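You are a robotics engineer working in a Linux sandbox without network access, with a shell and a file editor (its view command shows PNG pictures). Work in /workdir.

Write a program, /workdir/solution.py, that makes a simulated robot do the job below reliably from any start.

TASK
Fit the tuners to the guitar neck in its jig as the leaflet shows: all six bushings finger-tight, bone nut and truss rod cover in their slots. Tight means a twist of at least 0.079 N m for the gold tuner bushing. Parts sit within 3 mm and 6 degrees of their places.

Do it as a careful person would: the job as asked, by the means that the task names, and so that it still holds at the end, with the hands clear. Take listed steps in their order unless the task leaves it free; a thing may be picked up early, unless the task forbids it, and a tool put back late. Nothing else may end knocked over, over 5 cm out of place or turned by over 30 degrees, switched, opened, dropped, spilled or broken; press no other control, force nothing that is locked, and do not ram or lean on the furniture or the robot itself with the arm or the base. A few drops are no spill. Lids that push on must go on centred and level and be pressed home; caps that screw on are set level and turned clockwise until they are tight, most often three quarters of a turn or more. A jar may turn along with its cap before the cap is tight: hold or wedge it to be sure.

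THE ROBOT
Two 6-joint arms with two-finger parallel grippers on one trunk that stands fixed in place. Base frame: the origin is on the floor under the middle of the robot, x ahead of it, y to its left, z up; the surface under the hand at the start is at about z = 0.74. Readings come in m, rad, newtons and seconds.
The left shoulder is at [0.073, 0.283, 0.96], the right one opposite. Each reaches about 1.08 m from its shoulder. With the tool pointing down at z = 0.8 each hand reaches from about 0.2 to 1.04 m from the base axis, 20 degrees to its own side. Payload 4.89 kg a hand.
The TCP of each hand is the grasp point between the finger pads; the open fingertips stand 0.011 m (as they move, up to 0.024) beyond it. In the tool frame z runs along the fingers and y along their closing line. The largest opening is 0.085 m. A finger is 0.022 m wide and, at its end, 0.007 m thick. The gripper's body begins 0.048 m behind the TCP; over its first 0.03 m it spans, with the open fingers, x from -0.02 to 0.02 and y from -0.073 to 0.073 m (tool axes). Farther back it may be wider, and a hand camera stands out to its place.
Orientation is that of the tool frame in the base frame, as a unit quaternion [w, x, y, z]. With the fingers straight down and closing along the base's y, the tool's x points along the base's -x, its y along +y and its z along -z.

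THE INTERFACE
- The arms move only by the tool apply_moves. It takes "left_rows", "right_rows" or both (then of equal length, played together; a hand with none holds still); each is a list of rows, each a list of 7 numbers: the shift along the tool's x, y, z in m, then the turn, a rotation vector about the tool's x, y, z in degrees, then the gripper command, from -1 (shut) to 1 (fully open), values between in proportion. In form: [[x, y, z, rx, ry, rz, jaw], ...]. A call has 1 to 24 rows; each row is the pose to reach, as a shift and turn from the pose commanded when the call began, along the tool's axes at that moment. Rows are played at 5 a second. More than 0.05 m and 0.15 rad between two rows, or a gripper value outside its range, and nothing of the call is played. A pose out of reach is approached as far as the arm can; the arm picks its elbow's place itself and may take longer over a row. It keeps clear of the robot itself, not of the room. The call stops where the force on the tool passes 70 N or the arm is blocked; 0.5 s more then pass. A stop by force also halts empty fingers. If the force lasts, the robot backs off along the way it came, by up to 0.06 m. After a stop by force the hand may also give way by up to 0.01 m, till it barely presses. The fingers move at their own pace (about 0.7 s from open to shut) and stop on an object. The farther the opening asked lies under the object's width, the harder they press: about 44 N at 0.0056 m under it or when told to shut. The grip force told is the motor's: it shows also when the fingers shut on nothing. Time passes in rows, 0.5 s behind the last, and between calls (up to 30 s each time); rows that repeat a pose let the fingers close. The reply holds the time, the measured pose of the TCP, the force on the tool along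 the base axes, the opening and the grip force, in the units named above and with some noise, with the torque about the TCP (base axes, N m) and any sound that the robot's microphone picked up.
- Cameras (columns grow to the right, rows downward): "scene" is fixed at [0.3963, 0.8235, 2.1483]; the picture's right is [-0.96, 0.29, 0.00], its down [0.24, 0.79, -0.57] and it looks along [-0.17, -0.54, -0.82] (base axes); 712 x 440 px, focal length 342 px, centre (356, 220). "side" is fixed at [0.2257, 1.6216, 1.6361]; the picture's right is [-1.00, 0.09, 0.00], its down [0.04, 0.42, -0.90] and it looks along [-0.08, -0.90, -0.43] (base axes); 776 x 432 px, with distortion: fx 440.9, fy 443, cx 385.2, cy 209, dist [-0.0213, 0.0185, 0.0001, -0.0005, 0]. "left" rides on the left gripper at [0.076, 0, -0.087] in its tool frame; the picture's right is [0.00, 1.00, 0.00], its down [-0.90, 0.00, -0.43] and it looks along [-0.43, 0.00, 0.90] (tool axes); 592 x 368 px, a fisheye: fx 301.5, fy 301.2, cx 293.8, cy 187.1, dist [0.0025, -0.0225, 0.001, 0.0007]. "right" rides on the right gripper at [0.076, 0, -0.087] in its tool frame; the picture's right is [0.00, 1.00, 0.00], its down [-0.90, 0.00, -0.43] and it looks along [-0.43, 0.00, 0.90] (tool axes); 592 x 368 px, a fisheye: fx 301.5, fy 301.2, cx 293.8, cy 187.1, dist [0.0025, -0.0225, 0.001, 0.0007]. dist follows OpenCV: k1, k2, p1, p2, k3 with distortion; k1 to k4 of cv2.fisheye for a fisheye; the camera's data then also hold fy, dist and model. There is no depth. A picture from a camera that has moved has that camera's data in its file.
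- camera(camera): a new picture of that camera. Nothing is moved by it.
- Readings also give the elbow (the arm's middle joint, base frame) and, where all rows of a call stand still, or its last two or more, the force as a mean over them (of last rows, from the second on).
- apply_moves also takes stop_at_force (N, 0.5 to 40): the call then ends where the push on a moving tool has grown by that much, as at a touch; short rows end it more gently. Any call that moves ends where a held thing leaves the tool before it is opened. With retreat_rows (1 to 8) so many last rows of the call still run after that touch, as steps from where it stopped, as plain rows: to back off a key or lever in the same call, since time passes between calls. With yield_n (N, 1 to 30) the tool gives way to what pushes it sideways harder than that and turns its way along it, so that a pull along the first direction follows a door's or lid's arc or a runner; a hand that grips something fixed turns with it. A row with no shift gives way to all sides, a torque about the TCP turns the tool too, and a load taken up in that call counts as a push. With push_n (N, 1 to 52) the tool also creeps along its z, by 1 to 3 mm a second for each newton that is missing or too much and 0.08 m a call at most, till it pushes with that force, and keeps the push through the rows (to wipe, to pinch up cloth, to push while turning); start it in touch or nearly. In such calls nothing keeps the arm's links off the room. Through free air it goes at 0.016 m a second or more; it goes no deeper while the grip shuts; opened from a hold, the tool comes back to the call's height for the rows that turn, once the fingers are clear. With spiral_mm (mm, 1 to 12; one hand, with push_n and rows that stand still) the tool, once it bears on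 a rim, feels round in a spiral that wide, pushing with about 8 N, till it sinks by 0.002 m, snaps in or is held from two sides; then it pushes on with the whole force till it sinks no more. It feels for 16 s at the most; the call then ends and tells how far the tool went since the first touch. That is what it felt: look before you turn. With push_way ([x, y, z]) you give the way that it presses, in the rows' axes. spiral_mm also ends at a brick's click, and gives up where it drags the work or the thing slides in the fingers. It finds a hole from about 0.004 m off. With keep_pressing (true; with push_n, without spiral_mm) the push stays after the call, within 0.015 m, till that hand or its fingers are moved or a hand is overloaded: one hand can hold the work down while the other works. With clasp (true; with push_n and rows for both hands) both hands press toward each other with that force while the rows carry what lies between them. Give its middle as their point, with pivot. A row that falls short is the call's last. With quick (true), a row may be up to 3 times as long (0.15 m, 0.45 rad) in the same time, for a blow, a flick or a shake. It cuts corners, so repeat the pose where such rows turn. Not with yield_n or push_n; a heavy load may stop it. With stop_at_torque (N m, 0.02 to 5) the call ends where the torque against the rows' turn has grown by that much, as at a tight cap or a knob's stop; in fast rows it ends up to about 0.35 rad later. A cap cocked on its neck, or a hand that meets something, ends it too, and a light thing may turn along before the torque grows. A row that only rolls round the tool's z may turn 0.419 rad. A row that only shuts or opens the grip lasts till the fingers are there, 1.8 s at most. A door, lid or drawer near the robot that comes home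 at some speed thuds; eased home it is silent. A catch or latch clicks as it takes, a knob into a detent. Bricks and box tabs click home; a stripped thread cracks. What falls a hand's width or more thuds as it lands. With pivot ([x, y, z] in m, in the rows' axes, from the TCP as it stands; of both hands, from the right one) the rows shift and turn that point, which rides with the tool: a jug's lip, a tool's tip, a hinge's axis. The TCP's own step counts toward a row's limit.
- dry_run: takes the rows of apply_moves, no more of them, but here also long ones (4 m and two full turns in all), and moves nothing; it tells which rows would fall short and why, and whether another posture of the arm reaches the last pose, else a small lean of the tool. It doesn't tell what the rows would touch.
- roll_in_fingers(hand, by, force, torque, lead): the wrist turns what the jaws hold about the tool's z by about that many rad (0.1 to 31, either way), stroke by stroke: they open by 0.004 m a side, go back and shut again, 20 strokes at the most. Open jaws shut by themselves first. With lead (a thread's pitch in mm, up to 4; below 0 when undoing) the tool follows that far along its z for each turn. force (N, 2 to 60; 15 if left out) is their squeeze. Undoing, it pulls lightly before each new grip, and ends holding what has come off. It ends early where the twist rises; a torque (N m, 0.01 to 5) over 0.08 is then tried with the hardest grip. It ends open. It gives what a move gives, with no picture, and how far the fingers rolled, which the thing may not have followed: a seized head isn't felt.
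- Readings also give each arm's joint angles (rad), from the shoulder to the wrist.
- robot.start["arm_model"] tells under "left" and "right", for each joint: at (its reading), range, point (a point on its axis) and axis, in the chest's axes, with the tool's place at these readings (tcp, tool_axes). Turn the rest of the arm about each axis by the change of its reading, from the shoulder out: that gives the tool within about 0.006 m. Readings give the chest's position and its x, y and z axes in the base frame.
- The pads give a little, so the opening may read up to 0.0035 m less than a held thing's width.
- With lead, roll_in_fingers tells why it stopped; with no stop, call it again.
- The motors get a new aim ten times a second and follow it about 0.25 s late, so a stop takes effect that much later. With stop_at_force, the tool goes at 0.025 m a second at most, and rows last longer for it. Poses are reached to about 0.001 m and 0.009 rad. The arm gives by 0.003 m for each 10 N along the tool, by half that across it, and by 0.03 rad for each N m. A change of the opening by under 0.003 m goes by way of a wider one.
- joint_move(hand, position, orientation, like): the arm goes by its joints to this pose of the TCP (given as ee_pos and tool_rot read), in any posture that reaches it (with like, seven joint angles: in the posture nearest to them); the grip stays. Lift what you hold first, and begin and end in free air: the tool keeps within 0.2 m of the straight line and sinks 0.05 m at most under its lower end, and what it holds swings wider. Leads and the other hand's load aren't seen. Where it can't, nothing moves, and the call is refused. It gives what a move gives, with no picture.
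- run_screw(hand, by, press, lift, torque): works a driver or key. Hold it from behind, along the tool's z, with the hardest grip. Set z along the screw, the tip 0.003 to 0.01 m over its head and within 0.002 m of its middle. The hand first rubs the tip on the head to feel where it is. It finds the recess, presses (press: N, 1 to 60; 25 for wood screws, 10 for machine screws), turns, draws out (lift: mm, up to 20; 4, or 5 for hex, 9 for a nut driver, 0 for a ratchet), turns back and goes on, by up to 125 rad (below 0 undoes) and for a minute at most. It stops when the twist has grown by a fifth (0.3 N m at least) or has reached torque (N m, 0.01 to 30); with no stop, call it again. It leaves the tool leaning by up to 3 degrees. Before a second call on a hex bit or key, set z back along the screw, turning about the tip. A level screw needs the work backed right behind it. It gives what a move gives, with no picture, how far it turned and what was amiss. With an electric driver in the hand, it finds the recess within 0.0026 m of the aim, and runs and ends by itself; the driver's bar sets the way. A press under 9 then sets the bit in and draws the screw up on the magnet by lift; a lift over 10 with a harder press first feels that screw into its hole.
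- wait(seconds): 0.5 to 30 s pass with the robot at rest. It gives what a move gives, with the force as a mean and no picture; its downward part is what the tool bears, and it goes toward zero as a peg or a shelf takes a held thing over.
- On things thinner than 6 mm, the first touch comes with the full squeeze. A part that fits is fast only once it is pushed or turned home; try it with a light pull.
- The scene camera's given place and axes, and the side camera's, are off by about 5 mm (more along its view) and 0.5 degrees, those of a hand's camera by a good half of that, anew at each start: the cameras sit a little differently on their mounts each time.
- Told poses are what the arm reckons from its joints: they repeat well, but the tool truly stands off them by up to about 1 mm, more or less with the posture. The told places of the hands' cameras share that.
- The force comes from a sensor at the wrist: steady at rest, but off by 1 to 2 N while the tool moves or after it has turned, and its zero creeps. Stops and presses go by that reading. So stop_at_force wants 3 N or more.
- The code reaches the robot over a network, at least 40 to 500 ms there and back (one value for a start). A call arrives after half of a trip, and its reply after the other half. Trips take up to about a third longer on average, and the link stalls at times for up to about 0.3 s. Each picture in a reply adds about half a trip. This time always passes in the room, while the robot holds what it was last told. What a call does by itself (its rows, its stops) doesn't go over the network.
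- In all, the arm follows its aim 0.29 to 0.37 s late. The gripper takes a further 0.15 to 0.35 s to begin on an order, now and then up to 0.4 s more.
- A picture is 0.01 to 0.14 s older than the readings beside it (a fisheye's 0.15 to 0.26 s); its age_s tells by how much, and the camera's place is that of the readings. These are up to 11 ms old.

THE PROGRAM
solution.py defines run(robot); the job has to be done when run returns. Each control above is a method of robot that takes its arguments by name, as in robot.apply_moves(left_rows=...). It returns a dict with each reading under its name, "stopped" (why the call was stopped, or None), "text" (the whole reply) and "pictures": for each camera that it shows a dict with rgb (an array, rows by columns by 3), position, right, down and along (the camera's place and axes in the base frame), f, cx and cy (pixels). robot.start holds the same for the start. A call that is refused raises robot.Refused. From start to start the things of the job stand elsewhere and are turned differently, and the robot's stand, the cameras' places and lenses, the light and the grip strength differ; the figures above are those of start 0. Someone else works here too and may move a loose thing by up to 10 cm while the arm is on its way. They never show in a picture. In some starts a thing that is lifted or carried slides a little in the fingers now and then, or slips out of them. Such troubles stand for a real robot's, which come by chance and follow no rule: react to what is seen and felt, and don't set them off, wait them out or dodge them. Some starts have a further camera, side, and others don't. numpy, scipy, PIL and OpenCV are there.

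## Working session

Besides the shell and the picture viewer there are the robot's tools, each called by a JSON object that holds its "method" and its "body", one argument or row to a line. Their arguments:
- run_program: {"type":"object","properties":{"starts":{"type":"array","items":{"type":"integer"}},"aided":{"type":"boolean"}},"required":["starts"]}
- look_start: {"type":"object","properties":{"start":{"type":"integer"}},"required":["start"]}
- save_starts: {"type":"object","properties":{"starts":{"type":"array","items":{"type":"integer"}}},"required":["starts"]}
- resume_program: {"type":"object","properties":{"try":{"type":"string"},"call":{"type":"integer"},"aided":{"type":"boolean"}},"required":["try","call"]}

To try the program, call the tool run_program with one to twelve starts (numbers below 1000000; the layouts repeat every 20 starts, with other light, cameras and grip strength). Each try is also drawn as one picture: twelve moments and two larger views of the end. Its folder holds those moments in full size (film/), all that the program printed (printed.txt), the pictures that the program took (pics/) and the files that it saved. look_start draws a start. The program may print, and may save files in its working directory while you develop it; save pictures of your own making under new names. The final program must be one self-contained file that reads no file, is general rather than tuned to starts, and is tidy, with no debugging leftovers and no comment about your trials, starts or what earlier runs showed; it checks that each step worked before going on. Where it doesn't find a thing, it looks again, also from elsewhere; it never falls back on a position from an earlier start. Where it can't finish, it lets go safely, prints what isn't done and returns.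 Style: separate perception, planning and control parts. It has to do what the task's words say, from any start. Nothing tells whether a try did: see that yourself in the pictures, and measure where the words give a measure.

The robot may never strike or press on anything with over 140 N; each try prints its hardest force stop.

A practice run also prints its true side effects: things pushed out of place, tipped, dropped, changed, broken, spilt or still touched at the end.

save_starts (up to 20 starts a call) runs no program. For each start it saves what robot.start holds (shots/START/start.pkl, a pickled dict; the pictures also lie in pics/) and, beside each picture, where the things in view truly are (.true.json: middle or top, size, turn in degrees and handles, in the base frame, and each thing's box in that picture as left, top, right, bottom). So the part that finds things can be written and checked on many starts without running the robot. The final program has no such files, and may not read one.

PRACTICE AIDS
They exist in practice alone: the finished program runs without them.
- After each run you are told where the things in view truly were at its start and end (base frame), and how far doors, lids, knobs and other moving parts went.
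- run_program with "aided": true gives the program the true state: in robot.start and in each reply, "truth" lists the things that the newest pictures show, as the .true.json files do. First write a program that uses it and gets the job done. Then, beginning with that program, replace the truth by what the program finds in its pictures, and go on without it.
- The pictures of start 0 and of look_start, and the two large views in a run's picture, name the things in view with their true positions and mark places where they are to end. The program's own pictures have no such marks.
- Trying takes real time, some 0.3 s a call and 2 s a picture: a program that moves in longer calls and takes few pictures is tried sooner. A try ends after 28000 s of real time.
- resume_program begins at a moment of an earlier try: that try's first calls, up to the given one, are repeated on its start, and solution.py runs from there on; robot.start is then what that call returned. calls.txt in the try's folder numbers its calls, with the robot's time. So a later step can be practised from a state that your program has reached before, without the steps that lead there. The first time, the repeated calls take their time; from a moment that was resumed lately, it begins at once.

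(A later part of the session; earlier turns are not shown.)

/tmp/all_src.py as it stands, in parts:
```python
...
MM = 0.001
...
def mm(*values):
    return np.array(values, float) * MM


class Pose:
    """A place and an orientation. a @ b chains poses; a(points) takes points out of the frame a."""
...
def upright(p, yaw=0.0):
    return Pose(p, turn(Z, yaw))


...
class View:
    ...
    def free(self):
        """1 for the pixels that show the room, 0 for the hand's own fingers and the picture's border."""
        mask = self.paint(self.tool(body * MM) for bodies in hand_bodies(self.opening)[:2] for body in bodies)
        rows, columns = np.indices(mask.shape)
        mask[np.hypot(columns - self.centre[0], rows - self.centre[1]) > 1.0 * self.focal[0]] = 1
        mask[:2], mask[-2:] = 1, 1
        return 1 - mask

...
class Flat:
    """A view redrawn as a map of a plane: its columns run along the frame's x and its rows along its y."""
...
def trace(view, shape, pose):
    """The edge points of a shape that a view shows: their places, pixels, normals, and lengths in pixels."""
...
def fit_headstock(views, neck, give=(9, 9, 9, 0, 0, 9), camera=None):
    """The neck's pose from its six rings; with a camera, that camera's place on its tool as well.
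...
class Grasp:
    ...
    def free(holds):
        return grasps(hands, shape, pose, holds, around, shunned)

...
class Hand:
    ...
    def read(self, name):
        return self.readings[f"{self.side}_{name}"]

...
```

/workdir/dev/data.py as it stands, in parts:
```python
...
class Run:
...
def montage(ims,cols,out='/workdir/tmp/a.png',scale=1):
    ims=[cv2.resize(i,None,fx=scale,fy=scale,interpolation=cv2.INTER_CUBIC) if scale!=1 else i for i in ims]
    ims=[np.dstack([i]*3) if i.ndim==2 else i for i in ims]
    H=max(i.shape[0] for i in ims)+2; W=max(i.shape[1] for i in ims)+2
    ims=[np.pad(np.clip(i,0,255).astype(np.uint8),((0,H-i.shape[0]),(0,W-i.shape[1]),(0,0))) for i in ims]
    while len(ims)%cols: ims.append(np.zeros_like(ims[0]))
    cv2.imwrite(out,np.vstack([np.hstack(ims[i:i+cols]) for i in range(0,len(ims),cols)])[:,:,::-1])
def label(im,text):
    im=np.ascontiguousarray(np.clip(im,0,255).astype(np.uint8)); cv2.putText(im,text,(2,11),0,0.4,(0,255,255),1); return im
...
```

```bash
cd /workdir && cat dev/rec.py dev/data.py dev/report.py dev/resume.py; cat /tmp/short.py; ls /tmp/*.py; ls runs; du -sh runs; df -h /workdir
```

```text
# ---------------- development only ----------------
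import pickle, io, base64, time as _time, traceback as _tb
np.set_printoptions(precision=4,suppress=True,linewidth=200)
_T=open('trace.txt','w',buffering=1)
class Rec:
    def __init__(s,robot):
        s._r=robot; s.start=dict(robot.start); s.start['pictures']=dict(s.start.get('pictures',{})); s.n=0
        for h in('left','right'):
            if h not in s.start['pictures']: s.start['pictures'][h]=robot.camera(camera=h)['pictures'][h]; s.n+=1
        s.Refused=robot.Refused; s.last=dict(robot.start); s.tag=''; s.truth=robot.start.get('truth'); s.f=open('log.pkl','wb'); s.depth=0; s.pics=0
    def say(s,*a):
        print('%7.1f #%-4d'%(s.last['time'],s.n),' '*s.depth,*a,file=_T)
    def __getattr__(s,name):
        f=getattr(s._r,name)
        def g(**kw):
            r=f(**kw); s.n+=1
            if name=='camera':
                d={k:v for k,v in s.last.items() if k not in('pictures','arm_model','text','truth')}
                s.pics+=1
                d.update(side=kw['camera'],tag=s.tag,truth=r.get('truth'),call=s.n,pic={k:v for k,v in r['pictures'][kw['camera']].items() if k!='rgb'},mount=(lambda m:(m.p,m.R))(getattr(s.job.fitter,kw['camera']).camera.mount))
                s.truth=r.get('truth'); pickle.dump(d,s.f); s.f.flush(); s.say('. camera',kw['camera'],'view',s.pics-1)
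            elif name!='dry_run':
                s.last=r; h=kw.get('hand') or ('left' if 'left_rows' in kw else 'right')
                notes=[l for l in r['text'].split('\n') if any(w in l for w in('reach','short','sound','heard','thud','spiral','rolled','slid','left the'))]
                opt={k:v for k,v in kw.items() if 'rows' not in k and v is not False and k!='push_way'}
                s.say('.',name,h,len(kw.get(h+'_rows',[])),opt or '','p',np.array(r[h+'_ee_pos']),'F',r[h+'_wrist_force'],'o %.4f'%r[h+'_opening'],r['stopped'] or '',*notes)
            return r
        return g
_SH={s.name:s for s in(TUNER,BUSHING,NUT,COVER,NECK)}
def _fmt(x):
    if isinstance(x,Pose): return 'P(%s yaw %.1f tilt %.1f)'%(x.p,x.yaw,x.tilt)
    if isinstance(x,Shape): return x.name
    if isinstance(x,Hand): return x.side
    if isinstance(x,Lead): return 'Lead(%s %s s%.2f g%d)'%(x.shape.name if x.shape else None,_fmt(x.pose) if x.shape else x.place,x.strength,x.golden)
    if isinstance(x,Grasp): return 'Grasp(%s %s held %s z%s w%.1f o%.1f c%.2f)'%(x.hand.side,x.shape.name,x.held.p/MM,x.held.R[:,2].round(2),x.width/MM,x.opening/MM,x.cost)
    if isinstance(x,View): return 'V'
    if isinstance(x,(list,tuple)): return '['+', '.join(map(_fmt,x))+']'
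    if isinstance(x,(Relief,Bench,Camera)): return '_'
    if isinstance(x,float): return '%.4f'%x
    return str(x)
_R=[None]
def _truth(place,r=0.03):
    T=_R[0].truth or []
    return ['%s %s yaw %s tilt %s'%(t['name'],np.array(t['centre']),t.get('yaw'),t.get('tilt')) for t in T if apart(t['centre'],place)<r and any(k in t['name'] for k in('tuner','bushing','bone','cover','neck')) and 'jig' not in t['name']]
def _wrap(owner,name,method=True,post=None,quiet=False):
    f=owner[name] if isinstance(owner,dict) else getattr(owner,name)
    def g(*a,**k):
        R=_R[0]; t=_time.process_time(); args=', '.join(map(_fmt,a[1 if method else 0:]))
        if not quiet: R.say('>',name,args)
        R.depth+=2; old=R.tag; R.tag=old+'/'+name
        try: r=f(*a,**k)
        except Setback as e:
            R.depth-=2; R.tag=old; R.say('!',name,e); raise
        R.depth-=2; R.tag=old
        if r is not None or quiet: R.say('<',name,args if quiet else '','=',_fmt(r),'cpu %.1f'%(_time.process_time()-t))
        if post: post(R,r,*a)
        return r
    if isinstance(owner,dict): owner[name]=g
    else: setattr(owner,name,g)
def _post_find(R,r,*a): R.say('  middle',r.place,'TRUTH',_truth(r.place,0.015))
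def _post_inspect(R,r,self,hand,shape,seats,*a):
    for p,s in zip(r,seats):
        R.say('  off',p and (p(shape.middle)-s(shape.middle))/MM,p and 'deg %.1f tilt %.1f'%(p.gap(s)[1],p.tilt),'seat',(hand.jig@s)(shape.middle),'TRUTH',[t for t in _truth(hand.jig(s.p),0.015) if t.split(' [')[0].endswith(shape.name) or shape.name+' ' in t and (shape is BUSHING or 'bushing' not in t)])
def _post_survey(R,r,self):
    b=self.bench; R.say('jig',_fmt(b.jig),'tray',_fmt(b.tray),'neck',_fmt(b.neck),'leaflet',len(b.leaflet))
    for l in b.leads[:24]: R.say('  ',_fmt(l))
def _post_study(R,r,self,views,place):
    for l in self.leads:
        if apart(l.place,place)<0.06: R.say('  ',_fmt(l))
for _n in 'overlook sweep find_neck jig look_round fit pick let_go check_hold insert check feel_in press set_down fit_neck pick_neck watch_neck guide_neck return_neck tighten reach_for_hexagon park'.split():
    if hasattr(Fitter,_n): _wrap(Fitter,_n)
_wrap(Fitter,'find',post=_post_find); _wrap(Fitter,'inspect',post=_post_inspect); _wrap(Fitter,'survey',post=_post_survey); _wrap(Bench,'study',post=_post_study)
for _n in 'plan_handling fit_held fit_headstock plausible locate'.split(): _wrap(globals(),_n,method=False,quiet=True)
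class _P(pickle.Pickler):
    def persistent_id(s,o):
        if isinstance(o,Shape): return 'S'+o.name
        if isinstance(o,Hand): return 'H'+o.side
        if isinstance(o,type) and o.__module__==Pose.__module__: return 'C'+o.__name__
class _U(pickle.Unpickler):
    def persistent_load(s,i): return _SH[i[1:]] if i[0]=='S' else getattr(s.job.fitter,i[1:]) if i[0]=='H' else globals()[i[1:]]
def _state(job):
    f=job.fitter; b=io.BytesIO()
    _P(b).dump(dict(bench=f.bench.__dict__,shunned=f.shunned,tight=job.tight,hands={h.side:{k:v for k,v in h.__dict__.items() if k not in('robot','readings')} for h in f.hands}))
    return b.getvalue()
RESUME=None; SHORT=False; STOP=None
def run(robot):
    R=_R[0]=Rec(robot); t0=_time.time()
    if RESUME:
        u=_U(io.BytesIO(base64.b64decode(RESUME))); global Arm
        keep=Arm
        class Arm:
            def __init__(s,*a): pass
        job=u.job=Job(R); Arm=keep; st=u.load()
        job.bench.__dict__.update(st['bench']); job.fitter.shunned=st['shunned']; job.tight=st['tight']
        for h in job.fitter.hands: h.__dict__.update(st['hands'][h.side])
        R.n=RESUME_N+R.n
    else: job=Job(R)
    R.job=job; rec=job.fitter.recover; cp=open('states.pkl','wb')
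    def recover():
        pickle.dump((R.n,_state(job)),cp); cp.flush(); R.say('CHECKPOINT',R.n,{s.name:len(v) for s,v in job.bench.filled.items()})
        if STOP and STOP(job): raise StopIteration
        rec()
    job.fitter.recover=recover
    if SHORT:
        tighten=job.fitter.tighten
        job.fitter.tighten=lambda n: tighten(n) if len(job.tight)<SHORT-1 else None
    try: job.run()
    except StopIteration: print('stopped early')
    except Exception: _tb.print_exc(file=_T); print(_tb.format_exc()[-1500:])
    print('sim %.0f s, calls %d, pics %d, cpu %.0f, real %.0f'%(R.last['time'],R.n,R.pics,_time.process_time(),_time.time()-t0))
import pickle,glob,sys,os,re,time
sys.path.insert(0,'/workdir')
def load_src():
    g={}
    src=''.join(open(f).read() for f in sorted(glob.glob('/workdir/src/*.py')))
    open('/tmp/all_src.py','w').write(src)
    exec(compile(src,'/tmp/all_src.py','exec'),g); return g
globals().update(load_src())
np.set_printoptions(precision=3,suppress=True,linewidth=220)
def rpose(d,h):
    q=d[h+'_tool_rot']; return Pose(d[h+'_ee_pos'],Rotation.from_quat([*q[1:],q[0]]).as_matrix())
class Run:
    def __init__(s,folder):
        s.folder=folder; s.start=int(folder.split('start')[-1]); s.log=[]; f=open(folder+'/log.pkl','rb')
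        while True:
            try: x=pickle.load(f)
            except EOFError: break
            s.log+=x if isinstance(x,list) else [x]
        files=sorted([f for f in glob.glob(folder+'/pics/*.png') if not os.path.basename(f).startswith('000_')],key=lambda f:int(os.path.basename(f).split('_')[0]))
        files=files[-len(s.log):] if len(files)>len(s.log) else files
        s.cams={}; s.views=[]
        for d,f in zip(s.log,files):
            h=d['side']; pic=dict(d['pic'],rgb=cv2.imread(f)[:,:,::-1].copy()); t=rpose(d,h)
            if h not in s.cams: s.cams[h]=Camera(pic,t)
            cam=s.cams[h]
            if 'mount' in d: cam=Camera(pic,t); cam.mount=Pose(*d['mount'])
            v=View(pic,t,d[h+'_opening'],cam); v.tag=d['tag']; v.side=h; v.truth=d['truth']; v.file=f; v.d=d; s.views.append(v)
        c=folder+'/cal.pkl'
        if os.path.exists(c):
            for h,(p,R) in pickle.load(open(c,'rb')).items():
                if h in s.cams: s.cams[h].mount=Pose(p,R)
    def get(s,tag,side=None): return [v for v in s.views if v.tag.startswith(tag) and side in(None,v.side)]
    def things(s,views=None):
        T={}
        for v in views or s.get('survey')+s.get('block')+s.get('calib'):
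            for t in v.truth or []: T[(t['name'],tuple(t['centre']))]=t
        return list(T.values())
    def thing(s,key):
        r=[t for t in s.things(s.views) if key in t['name']]; return r[0] if r else None
SETS=sorted(glob.glob('/workdir/runs/00[789]_start*'),key=lambda f:int(f.split('start')[-1]))
def montage(ims,cols,out='/workdir/tmp/a.png',scale=1):
    ims=[cv2.resize(i,None,fx=scale,fy=scale,interpolation=cv2.INTER_CUBIC) if scale!=1 else i for i in ims]
    ims=[np.dstack([i]*3) if i.ndim==2 else i for i in ims]
    H=max(i.shape[0] for i in ims)+2; W=max(i.shape[1] for i in ims)+2
    ims=[np.pad(np.clip(i,0,255).astype(np.uint8),((0,H-i.shape[0]),(0,W-i.shape[1]),(0,0))) for i in ims]
    while len(ims)%cols: ims.append(np.zeros_like(ims[0]))
    cv2.imwrite(out,np.vstack([np.hstack(ims[i:i+cols]) for i in range(0,len(ims),cols)])[:,:,::-1])
def label(im,text):
    im=np.ascontiguousarray(np.clip(im,0,255).astype(np.uint8)); cv2.putText(im,text,(2,11),0,0.4,(0,255,255),1); return im
def crop(v,p,r=40):
    u=np.round(v.project(np.array(p))).astype(int); im=np.pad(v.rgb,((r,r),(r,r),(0,0))); u=np.clip(u,0,[591,367])
    return im[u[1]:u[1]+2*r,u[0]:u[0]+2*r]
def overlay(v,shape,pose,r=None,scale=3,text='',extra=()):
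    c=v.project(pose(shape.middle)); r=r or int(shape.radius*v.focal[0]/np.linalg.norm(pose.p-v.pose.p)*1.25)+3
    u=np.clip(np.round(c).astype(int),0,[591,367]); im=np.pad(v.rgb,((r,r),(r,r),(0,0)))[u[1]:u[1]+2*r,u[0]:u[0]+2*r]
    im=cv2.resize(im,None,fx=scale,fy=scale,interpolation=cv2.INTER_CUBIC); im=np.ascontiguousarray((255*(im/255.)**0.8).astype(np.uint8))
    for (sh,po),col in zip([(shape,pose),*extra],[(0,255,255),(255,0,255),(0,255,0)]*9):
        _,px,_,_=trace(v,sh,po)
        for q in (px-u+r+0.5)*scale-0.5:
            x,y=np.round(q).astype(int)
            if 0<=x<im.shape[1] and 0<=y<im.shape[0]: im[y,x]=col
    return label(im,text)
SH={'tuner':TUNER,'bushing':BUSHING,'nut':NUT,'cover':COVER}
def pairs(r):
    for a,b in zip(r.views,r.views[1:]):
        if a.tag.startswith('top') and b.tag.startswith('pre'):
            _,k,x,y=a.tag.split(); c=np.array([float(x),float(y)])
            ts=[t for t in b.truth if t['name'].endswith(k) and np.linalg.norm(t['centre'][:2]-c)<0.004]
            if ts: yield k,ts[0],a,b
def yawerr(k,pose,t):
    if k=='tuner': return (pose.yaw-t['yaw']+180)%360-180
    p=60 if k=='bushing' else 180
    return (pose.yaw-t['yaw']+p/2)%p-p/2
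"""report.py <run number> : setbacks and notable events of each try"""
import sys,glob,re
for n in sys.argv[1:]:
  for f in sorted(glob.glob('/workdir/runs/%03d_start*'%int(n)),key=lambda f:int(f.split('start')[-1])):
    T=open(f+'/trace.txt').read().split('\n'); print('==',f.split('/')[-1],'layout',int(f.split('start')[-1])%20,'end',T[-2][:14],'spirals',sum('spiral_mm' in l for l in T),'setdowns',sum('> set_down' in l for l in T),'finds',sum('> find ' in l for l in T),'studies',sum('> study' in l for l in T))
    last=None
    for l in T:
        m=re.match(r'\s*([\d.]+) #(\d+)\s+! (\w+) (.*)',l)
        if m and (m[2],m[4])!=last: print('   ',m[1],'#'+m[2],m[3],m[4][:150]); last=(m[2],m[4])
        if 'thud' in l or 'left the' in l and ' . ' in l or 'Error' in l: print('   ',l.strip()[:20],'...',l[-150:])
"""resume.py folder call -> writes /tmp/res.py"""
import sys,pickle,base64
f=open(sys.argv[1]+'/states.pkl','rb'); S={}
while True:
    try: n,s=pickle.load(f); S[n]=s
    except EOFError: break
n=int(sys.argv[2]); open('/tmp/res.py','w').write('RESUME=%r\nRESUME_N=%d\n'%(base64.b64encode(S[n]).decode(),n)); print(list(S))
SHORT=2
/tmp/a.py
/tmp/all_src.py
/tmp/held.py
/tmp/l.py
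/tmp/n1.py
/tmp/n2.py
/tmp/nut.py
/tmp/p1.py
/tmp/p2.py
/tmp/short.py
/tmp/t.py
/tmp/t2.py
/tmp/t3.py
/tmp/t4.py
/tmp/t5.py
/tmp/t6.py
/tmp/v.py
/tmp/x8.py
002_start1
003_start0
004_start0
005_start0
005_start2
005_start7
006_start0
007_start20
008_start21
008_start22
008_start23
008_start24
008_start25
008_start26
008_start27
008_start28
008_start29
008_start30
008_start31
008_start32
009_start33
009_start34
009_start35
009_start36
009_start37
009_start38
009_start39
010_start18
011_start38
012_start38
013_start38
014_start38
015_start38
016_start38
017_start38
018_start38
019_start38
020_start38
021_start38
022_start20
022_start21
022_start22
022_start24
022_start26
022_start28
022_start29
022_start30
022_start31
022_start36
022_start37
022_start39
1.6G	runs
Filesystem      Size  Used Avail Use% Mounted on
/dev/vda        252G  3.1G   79G   4% /
```

```bash
cd /workdir && python dev/report.py 22; ls runs/022_start21 runs/022_start21/film; cat /tmp/nut.py | head -40; cat /tmp/held.py
```

```text
== 022_start20 layout 0 end  2695.9 #1462  spirals 3 setdowns 4 finds 30 studies 139
    407.5 #224 fit_neck the neck does not lie in its place on the jig
    689.7 #289 insert the bushing does not sit in its seat
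    714.3 #302 pick the fingers closed to 0.0 mm at a bushing
    833.1 #368 pick the fingers met something at a bushing
    882.9 #395 insert the bushing does not sit in its seat
    949.0 #427 pick the bushing is not where it was
    950.9 #428 park the right hand fell short of its goal
    952.1 #429 park the right hand fell short of its goal
    995.8 #452 insert the bushing does not sit in its seat
    1094.2 #510 pick the fingers met something at a bushing
    1120.1 #525 pick the fingers met something at a bushing
    1194.3 #565 insert the bushing does not sit in its seat
    1283.4 #616 insert the bushing does not sit in its seat
    1573.7 #798 find no bushing is in sight
    1853.2 #963 find no bushing is in sight
    2123.0 #1127 find no bushing is in sight
    2414.0 #1294 find no bushing is in sight
    2690.3 #1460 find no bushing is in sight
== 022_start21 layout 1 end  1420.0 #718   spirals 1 setdowns 7 finds 25 studies 33
    800.0 #358 insert the bushing has turned in the fingers
    1085.8 #524 insert the nut has turned in the fingers
    1120.7 #543       .  ... ool; the commanded pose is now the measured one stopped in row 2 (left hand): the held thing left the tool; the commanded pose is now the measured one
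    1120.7 #543 insert the left hand was stopped: stopped in row 2 (left hand): the held thing left the tool; the commanded pose is now the measured one
    1169.1 #574 insert the nut does not sit in its seat
    1202.5 #590       .  ... ol; the commanded pose is now the measured one stopped in row 7 (right hand): the held thing left the tool; the commanded pose is now the measured one
    1202.5 #590 set_down the right hand was stopped: stopped in row 7 (right hand): the held thing left the tool; the commanded pose is now the measured one
    1311.6 #663 pick the fingers closed to 0.0 mm at a nut
    1342.7 #678 pick the fingers closed to 0.0 mm at a nut
    1379.3 #699 pick the fingers closed to 0.0 mm at a nut
    1410.6 #715 pick the fingers closed to 0.0 mm at a nut
== 022_start22 layout 2 end  1215.1 #511   spirals 0 setdowns 2 finds 17 studies 19
    956.2 #392 pick the fingers closed to 0.0 mm at a bushing
== 022_start24 layout 4 end  1329.5 #677   spirals 0 setdowns 6 finds 20 studies 34
    706.3 #307 pick the fingers closed to 6.9 mm at a bushing
    731.0 #320 pick the fingers closed to 2.8 mm at a bushing
    974.6 #459 insert the nut does not sit in its seat
    1024.4 #485 set_down the right hand fell short of its goal
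    1028.3 #487 set_down the right hand fell short of its goal
    1032.3 #489 set_down the right hand fell short of its goal
    1036.8 #491 set_down the right hand fell short of its goal
    1084.8 #513 pick the fingers closed to 0.0 mm at a nut
    1156.6 #557 pick the fingers closed to 0.0 mm at a nut
    1324.6 #675 pick the nut is not where it was
== 022_start26 layout 6 end  1165.6 #599   spirals 4 setdowns 2 finds 21 studies 32
    914.6 #443 insert the nut does not sit in its seat
    943.6 #457       . a ... ol; the commanded pose is now the measured one stopped in row 3 (right hand): the held thing left the tool; the commanded pose is now the measured one
    943.6 #457 set_down the right hand was stopped: stopped in row 3 (right hand): the held thing left the tool; the commanded pose is now the measured one
    1033.2 #522 pick the nut is not where it was
    1060.2 #537 pick the fingers closed to 0.0 mm at a nut
    1089.0 #553 pick the nut is not where it was
    1104.0 #561 fit the fingers cannot get at a nut
    1113.9 #567 fit the fingers cannot get at a nut
    1159.8 #597 pick the nut is not where it was
== 022_start28 layout 8 end   141.8 #106   spirals 0 setdowns 0 finds 0 studies 0
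    32.4 #26 survey the right camera does not make out the headstock's rings
    67.2 #52 survey the right camera does not make out the headstock's rings
    101.8 #78 survey the right camera does not make out the headstock's rings
    136.6 #104 survey the right camera does not make out the headstock's rings
== 022_start29 layout 9 end  1233.6 #541   spirals 1 setdowns 3 finds 18 studies 19
    156.2 #86        . a ... ol; the commanded pose is now the measured one stopped in row 10 (left hand): the held thing left the tool; the commanded pose is now the measured one
    156.2 #86 insert the left hand was stopped: stopped in row 10 (left hand): the held thing left the tool; the commanded pose is now the measured one
    507.8 #256     . app ... ol; the commanded pose is now the measured one stopped in row 7 (right hand): the held thing left the tool; the commanded pose is now the measured one
    507.8 #256 fit_neck the right hand was stopped: stopped in row 7 (right hand): the held thing left the tool; the commanded pose is now the measured one
    529.1 #269 pick_neck the neck is not where it was
== 022_start30 layout 10 end  1255.8 #717   spirals 0 setdowns 2 finds 23 studies 44
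    221.8 #152 pick the tuner is not where it was
    908.1 #484       . a ... ol; the commanded pose is now the measured one stopped in row 12 (left hand): the held thing left the tool; the commanded pose is now the measured one
    908.1 #484 insert the left hand was stopped: stopped in row 12 (left hand): the held thing left the tool; the commanded pose is now the measured one
    988.7 #549 pick the nut is not where it was
    1014.2 #564 pick the nut is not where it was
    1048.7 #581 pick the fingers closed to 0.0 mm at a nut
    1120.5 #632 pick the nut is not where it was
    1140.8 #645 fit the fingers cannot get at a nut
    1228.7 #702 pick the fingers closed to 0.0 mm at a nut
    1249.0 #715 fit the fingers cannot get at a nut
== 022_start31 layout 11 end  1378.7 #698   spirals 2 setdowns 7 finds 29 studies 35
    177.5 #111       . a ... ool; the commanded pose is now the measured one stopped in row 8 (left hand): the held thing left the tool; the commanded pose is now the measured one
    177.5 #111 insert the left hand was stopped: stopped in row 8 (left hand): the held thing left the tool; the commanded pose is now the measured one
    886.6 #425         . ... ool; the commanded pose is now the measured one stopped in row 1 (left hand): the held thing left the tool; the commanded pose is now the measured one
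    886.6 #425 feel_in the left hand was stopped: stopped in row 1 (left hand): the held thing left the tool; the commanded pose is now the measured one
    1103.7 #555          ... ool; the commanded pose is now the measured one stopped in row 2 (left hand): the held thing left the tool; the commanded pose is now the measured one
    1138.6 #566 insert the nut does not sit in its seat
    1198.9 #597 pick the fingers closed to 0.0 mm at a nut
    1220.6 #610 pick the fingers closed to 0.0 mm at a nut
    1237.1 #619 pick the nut is not where it was
    1279.0 #643 pick the nut is not where it was
    1295.1 #652 pick the nut is not where it was
    1320.2 #667 pick the fingers closed to 0.0 mm at a nut
    1372.3 #696 pick the fingers closed to 0.0 mm at a nut
== 022_start36 layout 16 end   937.3 #483   spirals 16 setdowns 2 finds 18 studies 19
    203.8 #132       . a ... ool; the commanded pose is now the measured one stopped in row 8 (left hand): the held thing left the tool; the commanded pose is now the measured one
    203.8 #132 insert the left hand was stopped: stopped in row 8 (left hand): the held thing left the tool; the commanded pose is now the measured one
    264.3 #163 insert the tuner does not sit in its seat
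    321.4 #181 insert the tuner does not go into its seat
    377.8 #212 insert the tuner does not sit in its seat
    431.5 #237 insert the tuner does not sit in its seat
    473.8 #260 insert the tuner does not sit in its seat
    534.1 #278 insert the tuner does not go into its seat
    587.8 #309 insert the tuner does not sit in its seat
    644.9 #336 insert the tuner does not sit in its seat
    686.2 #361 insert the tuner does not sit in its seat
    736.0 #384 insert the tuner does not sit in its seat
    788.4 #408 insert the tuner does not sit in its seat
    830.8 #432 insert the tuner does not sit in its seat
    887.4 #458 insert the tuner does not sit in its seat
    931.3 #481 insert the tuner does not sit in its seat
== 022_start37 layout 17 end  1359.0 #713   spirals 2 setdowns 4 finds 20 studies 42
    88.3 #62        . ap ... ool; the commanded pose is now the measured one stopped in row 8 (left hand): the held thing left the tool; the commanded pose is now the measured one
    88.3 #62 insert the left hand was stopped: stopped in row 8 (left hand): the held thing left the tool; the commanded pose is now the measured one
    184.8 #106 insert the tuner does not go into its seat
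    1257.8 #654 fit the fingers cannot get at a nut
== 022_start39 layout 19 end   148.0 #106   spirals 0 setdowns 0 finds 0 studies 0
    33.6 #26 survey the right camera does not make out the headstock's rings
    69.7 #52 survey the right camera does not make out the headstock's rings
    105.6 #78 survey the right camera does not make out the headstock's rings
    141.8 #104 survey the right camera does not make out the headstock's rings
runs/022_start21:
calls.txt
film
film.png
log.pkl
pics
printed.txt
solution.py
states.pkl
trace.txt

runs/022_start21/film:
00_0s.png
01_41s.png
02_93s.png
03_132s.png
04_189s.png
05_270s.png
06_424s.png
07_654s.png
08_850s.png
09_993s.png
10_1223s.png
11_1420s.png
exec(open('/workdir/dev/data.py').read())
import glob
D=[]
for f in sorted(glob.glob('runs/022_*'))+['runs/020_start38']:
    r=Run(f); G={}
    for v in r.views:
        for t in v.truth:
            if 'bone' in t['name'] and 'hold' not in v.tag and v.tag.count('survey')==0 and t['tilt'] in(0,90):
                c=np.array(t['centre']); px=v.project(c)
                if np.linalg.norm(v.pose.p-c)<0.18 and sample(v.free,px[None],cv2.INTER_NEAREST)[0] and 60<px[0]<530 and 50<px[1]<320 and v.side=='left' and c[2]<0.77: G.setdefault((tuple(c),t['yaw'],t['tilt']),[]).append(v)
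    for (c,y,t),vs in G.items():
        if len(vs)>=3: D.append((np.array(c),y,t,vs[:4]))
def make(p):
    sh,tw,mid,end,bc=p
    pts=[]; lines=[]
    H=lambda y: mid-(mid-end)*(y/21.5)**2
    for y in (-21.5,-11,0,11,21.5):
        for s in(-1,1): pts+=[(s*(3-bc),y,0),(s*3,y,bc+0.01),(s*3,y,H(y)-sh),(s*tw,y,H(y))]
    for y in np.arange(-17.5,18,7): lines.append((at_height(oblong(2*tw,1.2,centre=(0,y)),H(y)),Z))
    return Shape('nut',[np.array(pts)],lines)
def score(p):
    S=make(p); tot=[]; tl=[]
    for c,y,t,vs in D:
        best=None
        for L in ([np.eye(3)] if t==0 else [turn(Y,90),turn(Y,-90)]):
            R=turn(Z,y)@L; po=Pose(c-R@mm(0,0,4.5),R); po=refine(vs,S,po,(3,2,1.5),(2,2,2,5,5,5))
            m,l=np.array([agreement(v,S,po) for v in vs]).T; a=np.average(m,weights=l)
            if best is None or a>best[0]: best=(a,po,evidence(vs,S,po)/len(vs))
        tot.append(best[2]); tl.append((best[1].tilt-t,(best[1](mm(0,0,4.5))[2]-(0.7585 if t==0 else c[2]))/MM))
    return np.mean(tot),np.abs(tl).mean(0)
print(len(D),[d[2] for d in D])
p=[2,2,9,8,0.3]; best=score(p); print(p,best)
for it in range(2):
  for i,st in enumerate([0.6,0.4,0.4,0.5,0.3]):
    for sg in(1,-1):
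        while True:
            q=list(p); q[i]=round(q[i]+sg*st/(1+it),2)
            if q[i]<0 or q[1]>=3: break
            s=score(q)
            if s[0]>best[0]: p,best=q,s
exec(open('/workdir/dev/data.py').read())
import glob
rows=[]; ims=[]
for f in sorted(glob.glob('runs/%03d_*'%int(sys.argv[1]))):
    r=Run(f); T=open(f+'/trace.txt').read()
    for v in r.views:
        if not v.tag.endswith('check_hold'): continue
        m=re.search(r'#%d +< fit_held V, (\w+), P\(\[(.*?)\] yaw (\S+) tilt (\S+)\) = P\(\[(.*?)\] yaw (\S+) tilt (\S+)\)'%v.d['call'],T)
        if not m: continue
        sh=SH[m[1]]; a=np.array(m[2].split(),float); b=np.array(m[5].split(),float)
        ts=[t for t in v.truth if (t['name'].endswith(m[1])) and np.linalg.norm(t['centre']-v.tool(a))<0.03 and t['centre'][2]>0.812]
        if not ts: continue
        t=ts[0]; c=v.tool.local(t['centre'])/MM
        if t['tilt']>3 or abs(float(m[4])-float(m[7]))>3 or np.linalg.norm(a-b)>0.0015:
            print(f[-2:],v.d['call'],m[1],'plan',a/MM,m[4],'fit',b/MM,m[7],'| true centre',c.round(1),'tilt',t['tilt']); ims.append(label(cv2.resize(crop(v,v.tool(a-[0,0,0.008]),50),None,fx=2,fy=2,interpolation=cv2.INTER_CUBIC),f[-2:]+' '+str(v.d['call'])))
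        rows.append(1)
print(len(rows)); montage(ims,8)
```

View /workdir/start0/pics/000_scene.png

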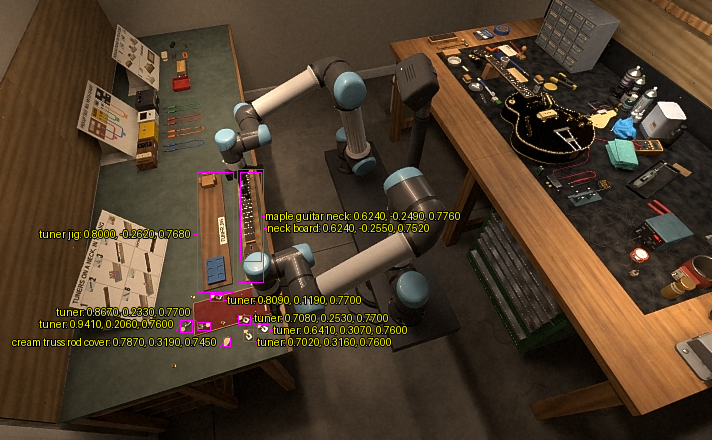

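```bash
cd /workdir && cat > /tmp/s1.py <<'E'
exec(open('/workdir/dev/data.py').read())
ims=[]
for f in ['runs/022_start28','runs/022_start39']:
    r=Run(f)
    for v in r.views[:9]: ims.append(label(cv2.resize(v.rgb,None,fx=0.8,fy=0.8,interpolation=cv2.INTER_AREA),f[-2:]+v.tag+v.side))
montage(ims[:9],3)
E
python /tmp/s1.py; head -60 runs/022_start28/trace.txt | cut -c1-220
```

```text
    0.0 #0     CHECKPOINT 0 {'tuner': 0, 'bushing': 0, 'nut': 0, 'cover': 0}
    0.0 #0     > survey 
    0.0 #0       > overlook 
    0.0 #0         > park right
    2.6 #1           . apply_moves right 9 {'quick': True} p [ 0.4201 -0.5499  1.0001] F [0.3, 0.2, 0.2] o 0.0852 
    4.5 #2         . apply_moves left 6 {'quick': True} p [0.4994 0.1504 1.1001] F [0.6, 0.5, 0.3] o 0.0852 
    4.5 #3         . camera left view 0
    4.5 #3       > sweep left
    6.4 #4         . apply_moves left 5 {'quick': True} p [0.5518 0.1441 0.9801] F [0.3, 0.7, 0.3] o 0.0852 
    6.4 #5         . camera left view 1
    8.3 #6         . apply_moves left 5 {'quick': True} p [0.6923 0.1439 0.9799] F [0.1, 0.4, -0.4] o 0.0852 
    8.3 #7         . camera left view 2
   10.2 #8         . apply_moves left 5 {'quick': True} p [0.8319 0.144  0.9797] F [-0.5, 0.4, 0.2] o 0.0852 
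   10.2 #9         . camera left view 3
   10.2 #9       < sweep  = [V, V, V] cpu 0.1
   10.2 #9       > sweep right
   10.2 #9         > park left
   13.8 #10          . apply_moves left 14 {'quick': True} p [0.42   0.5499 1.0002] F [0.4, 0.0, 0.3] o 0.0852 
   16.8 #11        . apply_moves right 11 {'quick': True} p [ 0.5516 -0.1652  0.9795] F [-0.1, -0.6, 0.0] o 0.0852 
   16.8 #12        . camera right view 4
   18.6 #13        . apply_moves right 5 {'quick': True} p [ 0.6926 -0.1665  0.9799] F [-0.5, 0.0, 0.2] o 0.0852 
   18.6 #14        . camera right view 5
   20.4 #15        . apply_moves right 5 {'quick': True} p [ 0.8317 -0.1663  0.9805] F [1.0, 0.6, -0.1] o 0.0852 
   20.4 #16        . camera right view 6
   20.4 #16      < sweep  = [V, V, V] cpu 0.1
   20.4 #16      > find_neck [V, V, V, V, V, V]
   20.4 #16      < find_neck  = P([ 0.5666 -0.3133  0.778 ] yaw 123.3 tilt 0.0) cpu 0.4
   23.8 #17      . apply_moves right 9 {'quick': True} p [ 0.5728 -0.3462  0.8462] F [-2.7, 1.9, -0.9] o 0.0852 
   23.8 #18      . camera right view 7
   25.6 #19      . apply_moves right 5 {'quick': True} p [ 0.5726 -0.3238  0.8707] F [-1.9, 1.8, -1.7] o 0.0852 
   25.6 #20      . camera right view 8
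   28.1 #21      . apply_moves right 8 {'quick': True} p [ 0.5984 -0.3075  0.8382] F [0.2, -0.8, 0.3] o 0.0852 
   28.1 #22      . camera right view 9
   30.1 #23      . apply_moves right 6 {'quick': True} p [ 0.5644 -0.3153  0.8532] F [1.3, -0.2, 0.8] o 0.0852 
   30.1 #24      . camera right view 10
   32.4 #25      . apply_moves right 7 {'quick': True} p [ 0.5603 -0.28    0.8467] F [3.8, -1.9, 1.4] o 0.0852 
   32.4 #26      . camera right view 11
   32.4 #26      < fit_headstock [V, V, V, V, V], P([ 0.5666 -0.3133  0.778 ] yaw 123.3 tilt 0.0) = None cpu 0.1
   32.4 #26    ! survey the right camera does not make out the headstock's rings
   32.4 #26    CHECKPOINT 26 {'tuner': 0, 'bushing': 0, 'nut': 0, 'cover': 0}
   32.4 #26    > survey 
   32.4 #26      > overlook 
   32.4 #26        > park right
   36.2 #27          . apply_moves right 14 {'quick': True} p [ 0.4195 -0.5498  1.    ] F [0.3, 0.8, -0.1] o 0.0852 
   39.1 #28        . apply_moves left 11 {'quick': True} p [0.4996 0.1496 1.1002] F [0.4, 0.3, -0.1] o 0.0852 
   39.1 #29        . camera left view 12
   39.1 #29      > sweep left
   41.0 #30        . apply_moves left 5 {'quick': True} p [0.5526 0.1438 0.9797] F [0.1, 0.3, 0.0] o 0.0852 
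   41.0 #31        . camera left view 13
   42.9 #32        . apply_moves left 5 {'quick': True} p [0.6925 0.1443 0.9799] F [0.1, 0.5, 0.0] o 0.0852 
   42.9 #33        . camera left view 14
   44.8 #34        . apply_moves left 5 {'quick': True} p [0.8313 0.1439 0.9794] F [0.3, 0.3, 0.0] o 0.0852 
   44.8 #35        . camera left view 15
   44.8 #35      < sweep  = [V, V, V] cpu 0.0
   44.8 #35      > sweep right
   44.8 #35        > park left
   48.5 #36          . apply_moves left 14 {'quick': True} p [0.4204 0.5499 1.    ] F [0.0, -0.2, 0.2] o 0.0852 
   51.4 #37        . apply_moves right 11 {'quick': True} p [ 0.5518 -0.1652  0.9793] F [0.2, 0.0, 0.7] o 0.0852 
   51.4 #38        . camera right view 16
   53.3 #39        . apply_moves right 5 {'quick': True} p [ 0.6916 -0.1663  0.9799] F [0.2, 0.1, -0.1] o 0.0852 
```

View /workdir/tmp/a.png

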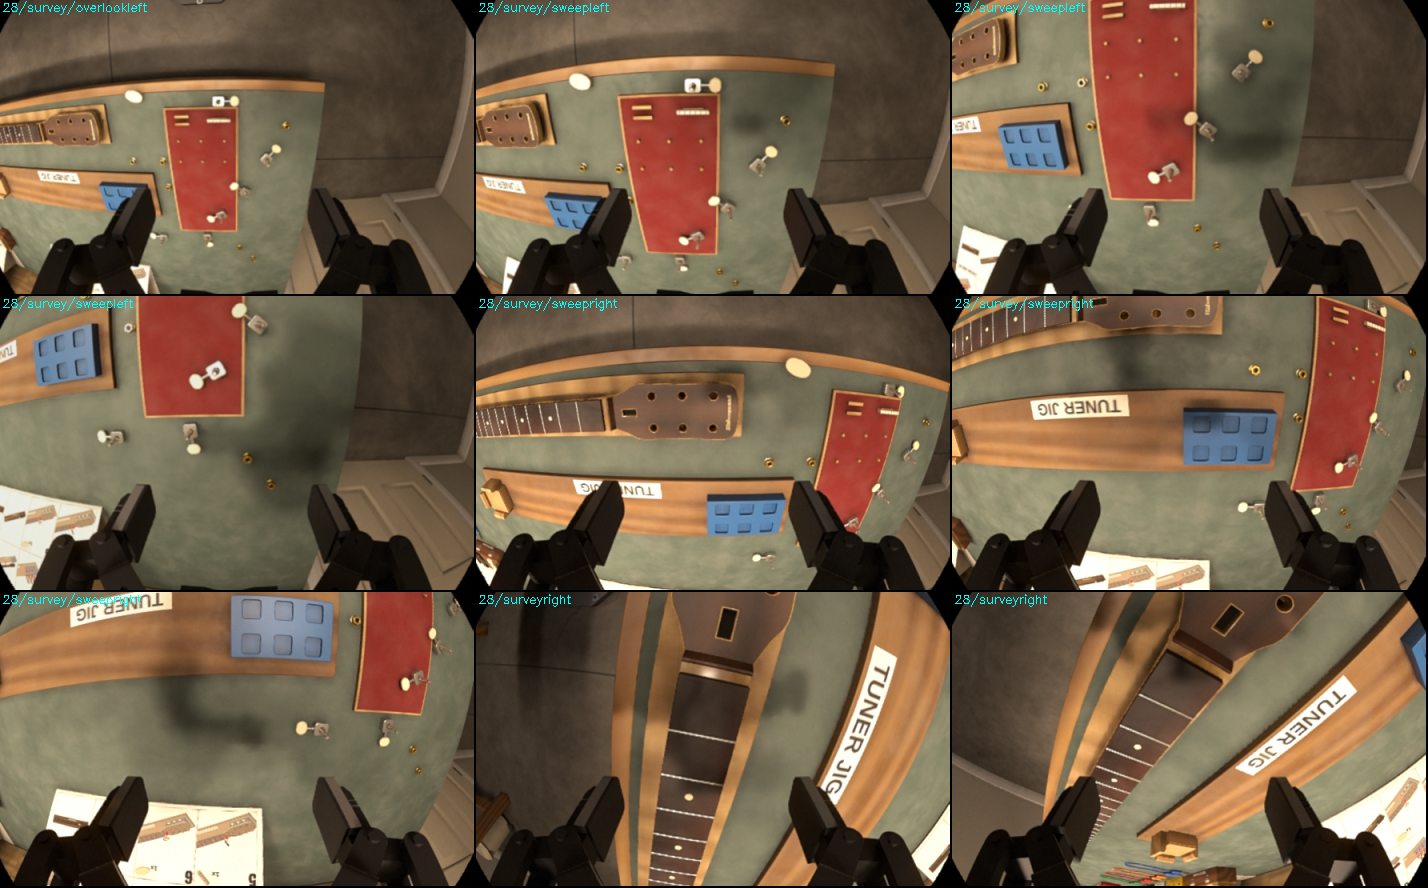

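```bash
cd /workdir && grep -n -E "#42[2-9] |#43[01] " runs/022_start20/trace.txt | cut -c1-420; echo; grep -n -E "#48[0-5] " runs/022_start24/trace.txt | cut -c1-420
cat > /tmp/h1.py <<'E'
exec(open('/workdir/dev/data.py').read())
import glob
acc=0;w=0;n=0
for f in ['runs/022_start22','runs/022_start29','runs/022_start37','runs/022_start21','runs/022_start24','runs/022_start26','runs/022_start30','runs/022_start31']:
    r=Run(f); T=open(f+'/trace.txt').read()
    m=re.findall(r'neck P\(\[(.*?)\] yaw (\S+)',T)[0]; neck=upright(np.array(m[0].split(),float),float(m[1]))
    vs=[v for v in r.views if v.tag=='/survey' and v.side=='left']
    for v in vs: v.camera=[u for u in r.views if u.side=='left'][-1].camera
    neck=fit_headstock(vs,neck)
    for v in vs:
        fl=Flat(v,neck@Pose(mm(-25,0,0)),(0.22,0.11),0.2*MM); g=fl.rgb/np.median(fl.rgb[200:350,500:700],axis=(0,1))*[110,80,60]
        acc=acc+g*fl.free[...,None]; w=w+fl.free[...,None]
im=acc/np.maximum(w,1); np.save('/tmp/head.npy',im); im=np.ascontiguousarray(np.clip(im*0.9,0,255).astype(np.uint8))
for x in range(-130,90,10): cv2.line(im,(int((x+25)*5+550),0),(int((x+25)*5+550),8),(0,255,255)); cv2.putText(im,str(x),(int((x+25)*5+550)-10,20),0,0.35,(0,255,255))
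for y in range(-50,60,10): cv2.line(im,(0,y*5+275),(8,y*5+275),(0,255,255)); cv2.putText(im,str(y),(10,y*5+279),0,0.35,(0,255,255))
montage([im],1)
E
python /tmp/h1.py
```

```text
916:  941.2 #422       . apply_moves right 8 {'quick': True} p [ 0.935  -0.0105  0.8358] F [-11.0, -1.2, 8.3] o 0.0268 
917:  941.2 #423       . camera right view 134
918:  944.1 #424       . apply_moves right 8 {'quick': True} p [ 0.9157 -0.0047  0.824 ] F [-7.1, 1.2, 8.0] o 0.0268 
919:  944.1 #425       . camera right view 135
920:  944.1 #425       > study [V, V, V], [ 0.9099 -0.0204  0.7471]
921:  944.1 #425         < locate [V, V, V], bushing, [ 0.9099 -0.0204  0.7471], _ = [105.13748, P([ 0.9072 -0.0199  0.7433] yaw 75.9 tilt 46.0)] cpu 0.6
922:  944.1 #425         < plausible [V, V, V], bushing, P([ 0.9072 -0.0199  0.7433] yaw 75.9 tilt 46.0) = True cpu 0.0
923:  944.1 #425          Lead(bushing P([ 0.9072 -0.0199  0.7433] yaw 75.9 tilt 46.0) s0.12 g1)
924:  944.1 #425     < find  = Lead(bushing P([ 0.9072 -0.0199  0.7433] yaw 75.9 tilt 46.0) s0.12 g1) cpu 0.7
925:  944.1 #425       middle [ 0.9111 -0.0198  0.7471] TRUTH ['gold tuner bushing [ 0.911 -0.02   0.747] yaw 78.0 tilt 47']
926:  944.1 #425     < plan_handling _, [right, left], Lead(bushing P([ 0.9072 -0.0199  0.7433] yaw 75.9 tilt 46.0) s0.12 g1), [P([ 0.7675 -0.0294  0.8269] yaw -52.1 tilt 142.5), P([0.7951 0.2391 0.7798] yaw -138.6 tilt 180.0)] = [Grasp(right bushing held [ 2.8939  0.     24.1273] z[-0.8   0.   -0.59] w15.0 o27.0 c6.60), None] cpu 0.5
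927:  944.1 #425     > jig right
928:  944.1 #425     < jig  = P([ 0.8036 -0.0062  0.7764] yaw 88.7 tilt 0.0) cpu 0.0
929:  944.1 #425     > pick Grasp(right bushing held [ 2.8939  0.     24.1273] z[-0.8   0.   -0.59] w15.0 o27.0 c6.60), Lead(bushing P([ 0.9072 -0.0199  0.7433] yaw 75.9 tilt 46.0) s0.12 g1)
930:  949.0 #426       . apply_moves right 12 {'quick': True} p [ 0.9034 -0.0189  0.8118] F [-12.4, -1.1, 24.9] o 0.0273 
931:  949.0 #427       . camera right view 136
932:  949.0 #427     ! pick the bushing is not where it was
933:  949.0 #427   ! fit the bushing is not where it was
934:  949.0 #427   CHECKPOINT 427 {'tuner': 6, 'bushing': 2, 'nut': 0, 'cover': 0}
935:  949.0 #427   > fit bushing
936:  949.0 #427     > find bushing
937:  949.0 #427       > park right
938:  950.9 #428         . apply_moves right 21 {'quick': True} p [ 0.9009 -0.0188  0.9277] F [-13.3, -1.9, 9.0] o 0.0268  right hand out of reach, approached as far as the arm can: row 3 (row 3: joint 3 at its end (1 is at the shoulder); short by 0.012 m and 0.0 rad)
939:  950.9 #428       ! park the right hand fell short of its goal
940:  950.9 #428     ! find the right hand fell short of its goal
941:  950.9 #428   ! fit the right hand fell short of its goal
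942:  950.9 #428   CHECKPOINT 428 {'tuner': 6, 'bushing': 2, 'nut': 0, 'cover': 0}
943:  950.9 #428   > fit bushing
944:  950.9 #428     > find bushing
945:  950.9 #428       > park right
946:  952.1 #429         . apply_moves right 19 {'quick': True} p [ 0.8996 -0.02    0.9391] F [-13.2, -2.8, 9.4] o 0.0268  right hand out of reach, approached as far as the arm can: row 1 (row 1: joint 3 at its end (1 is at the shoulder); short by 0.012 m and 0.0 rad)
947:  952.1 #429       ! park the right hand fell short of its goal
948:  952.1 #429     ! find the right hand fell short of its goal
949:  952.1 #429   ! fit the right hand fell short of its goal
950:  952.1 #429   CHECKPOINT 429 {'tuner': 6, 'bushing': 2, 'nut': 0, 'cover': 0}
951:  952.1 #429   > fit bushing
952:  952.1 #429     > find bushing
953:  952.1 #429       > park right
954:  956.9 #430         . apply_moves right 19 {'quick': True} p [ 0.42   -0.5501  0.9993] F [-13.1, -2.4, 8.9] o 0.0268 
955:  960.4 #431       . apply_moves left 13 {'quick': True} p [0.7658 0.2019 0.8382] F [1.2, 0.6, -1.1] o 0.0853 

1003: 1012.4 #480       . apply_moves right 2  p [ 0.6983 -0.0363  0.8264] F [0.4, -1.1, 1.3] o 0.0552 
1004: 1013.7 #481       . apply_moves right 2  p [ 0.6996 -0.0364  0.8263] F [0.4, -1.1, 1.3] o 0.0552 
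1005: 1016.5 #482       . apply_moves right 10 {'stop_at_force': 5} p [ 0.6992 -0.0226  0.8155] F [0.5, -0.6, 0.6] o 0.0552 
1006: 1018.9 #483       . apply_moves right 2  p [ 0.6997 -0.0227  0.8156] F [2.6, -1.3, 1.2] o 0.0433 
1007: 1020.4 #484       . apply_moves right 3  p [ 0.6987 -0.0227  0.8348] F [-0.8, -0.3, -6.5] o 0.0433 
1008: 1020.4 #484     > set_down Grasp(right nut held [ 6.2852  0.     23.1241] z[-0.73 -0.   -0.68] w43.0 o55.0 c10.42), P([0.6791 0.2679 0.7742] yaw -31.8 tilt 135.0)
1009: 1024.4 #485       . apply_moves right 15 {'quick': True} p [0.6777 0.2694 0.8122] F [-0.2, 6.9, 27.2] o 0.0435 
1010: 1024.4 #485     ! set_down the right hand fell short of its goal
1011: 1024.4 #485   ! fit the right hand fell short of its goal
1012: 1024.4 #485   CHECKPOINT 485 {'tuner': 6, 'bushing': 6, 'nut': 0, 'cover': 0}
```

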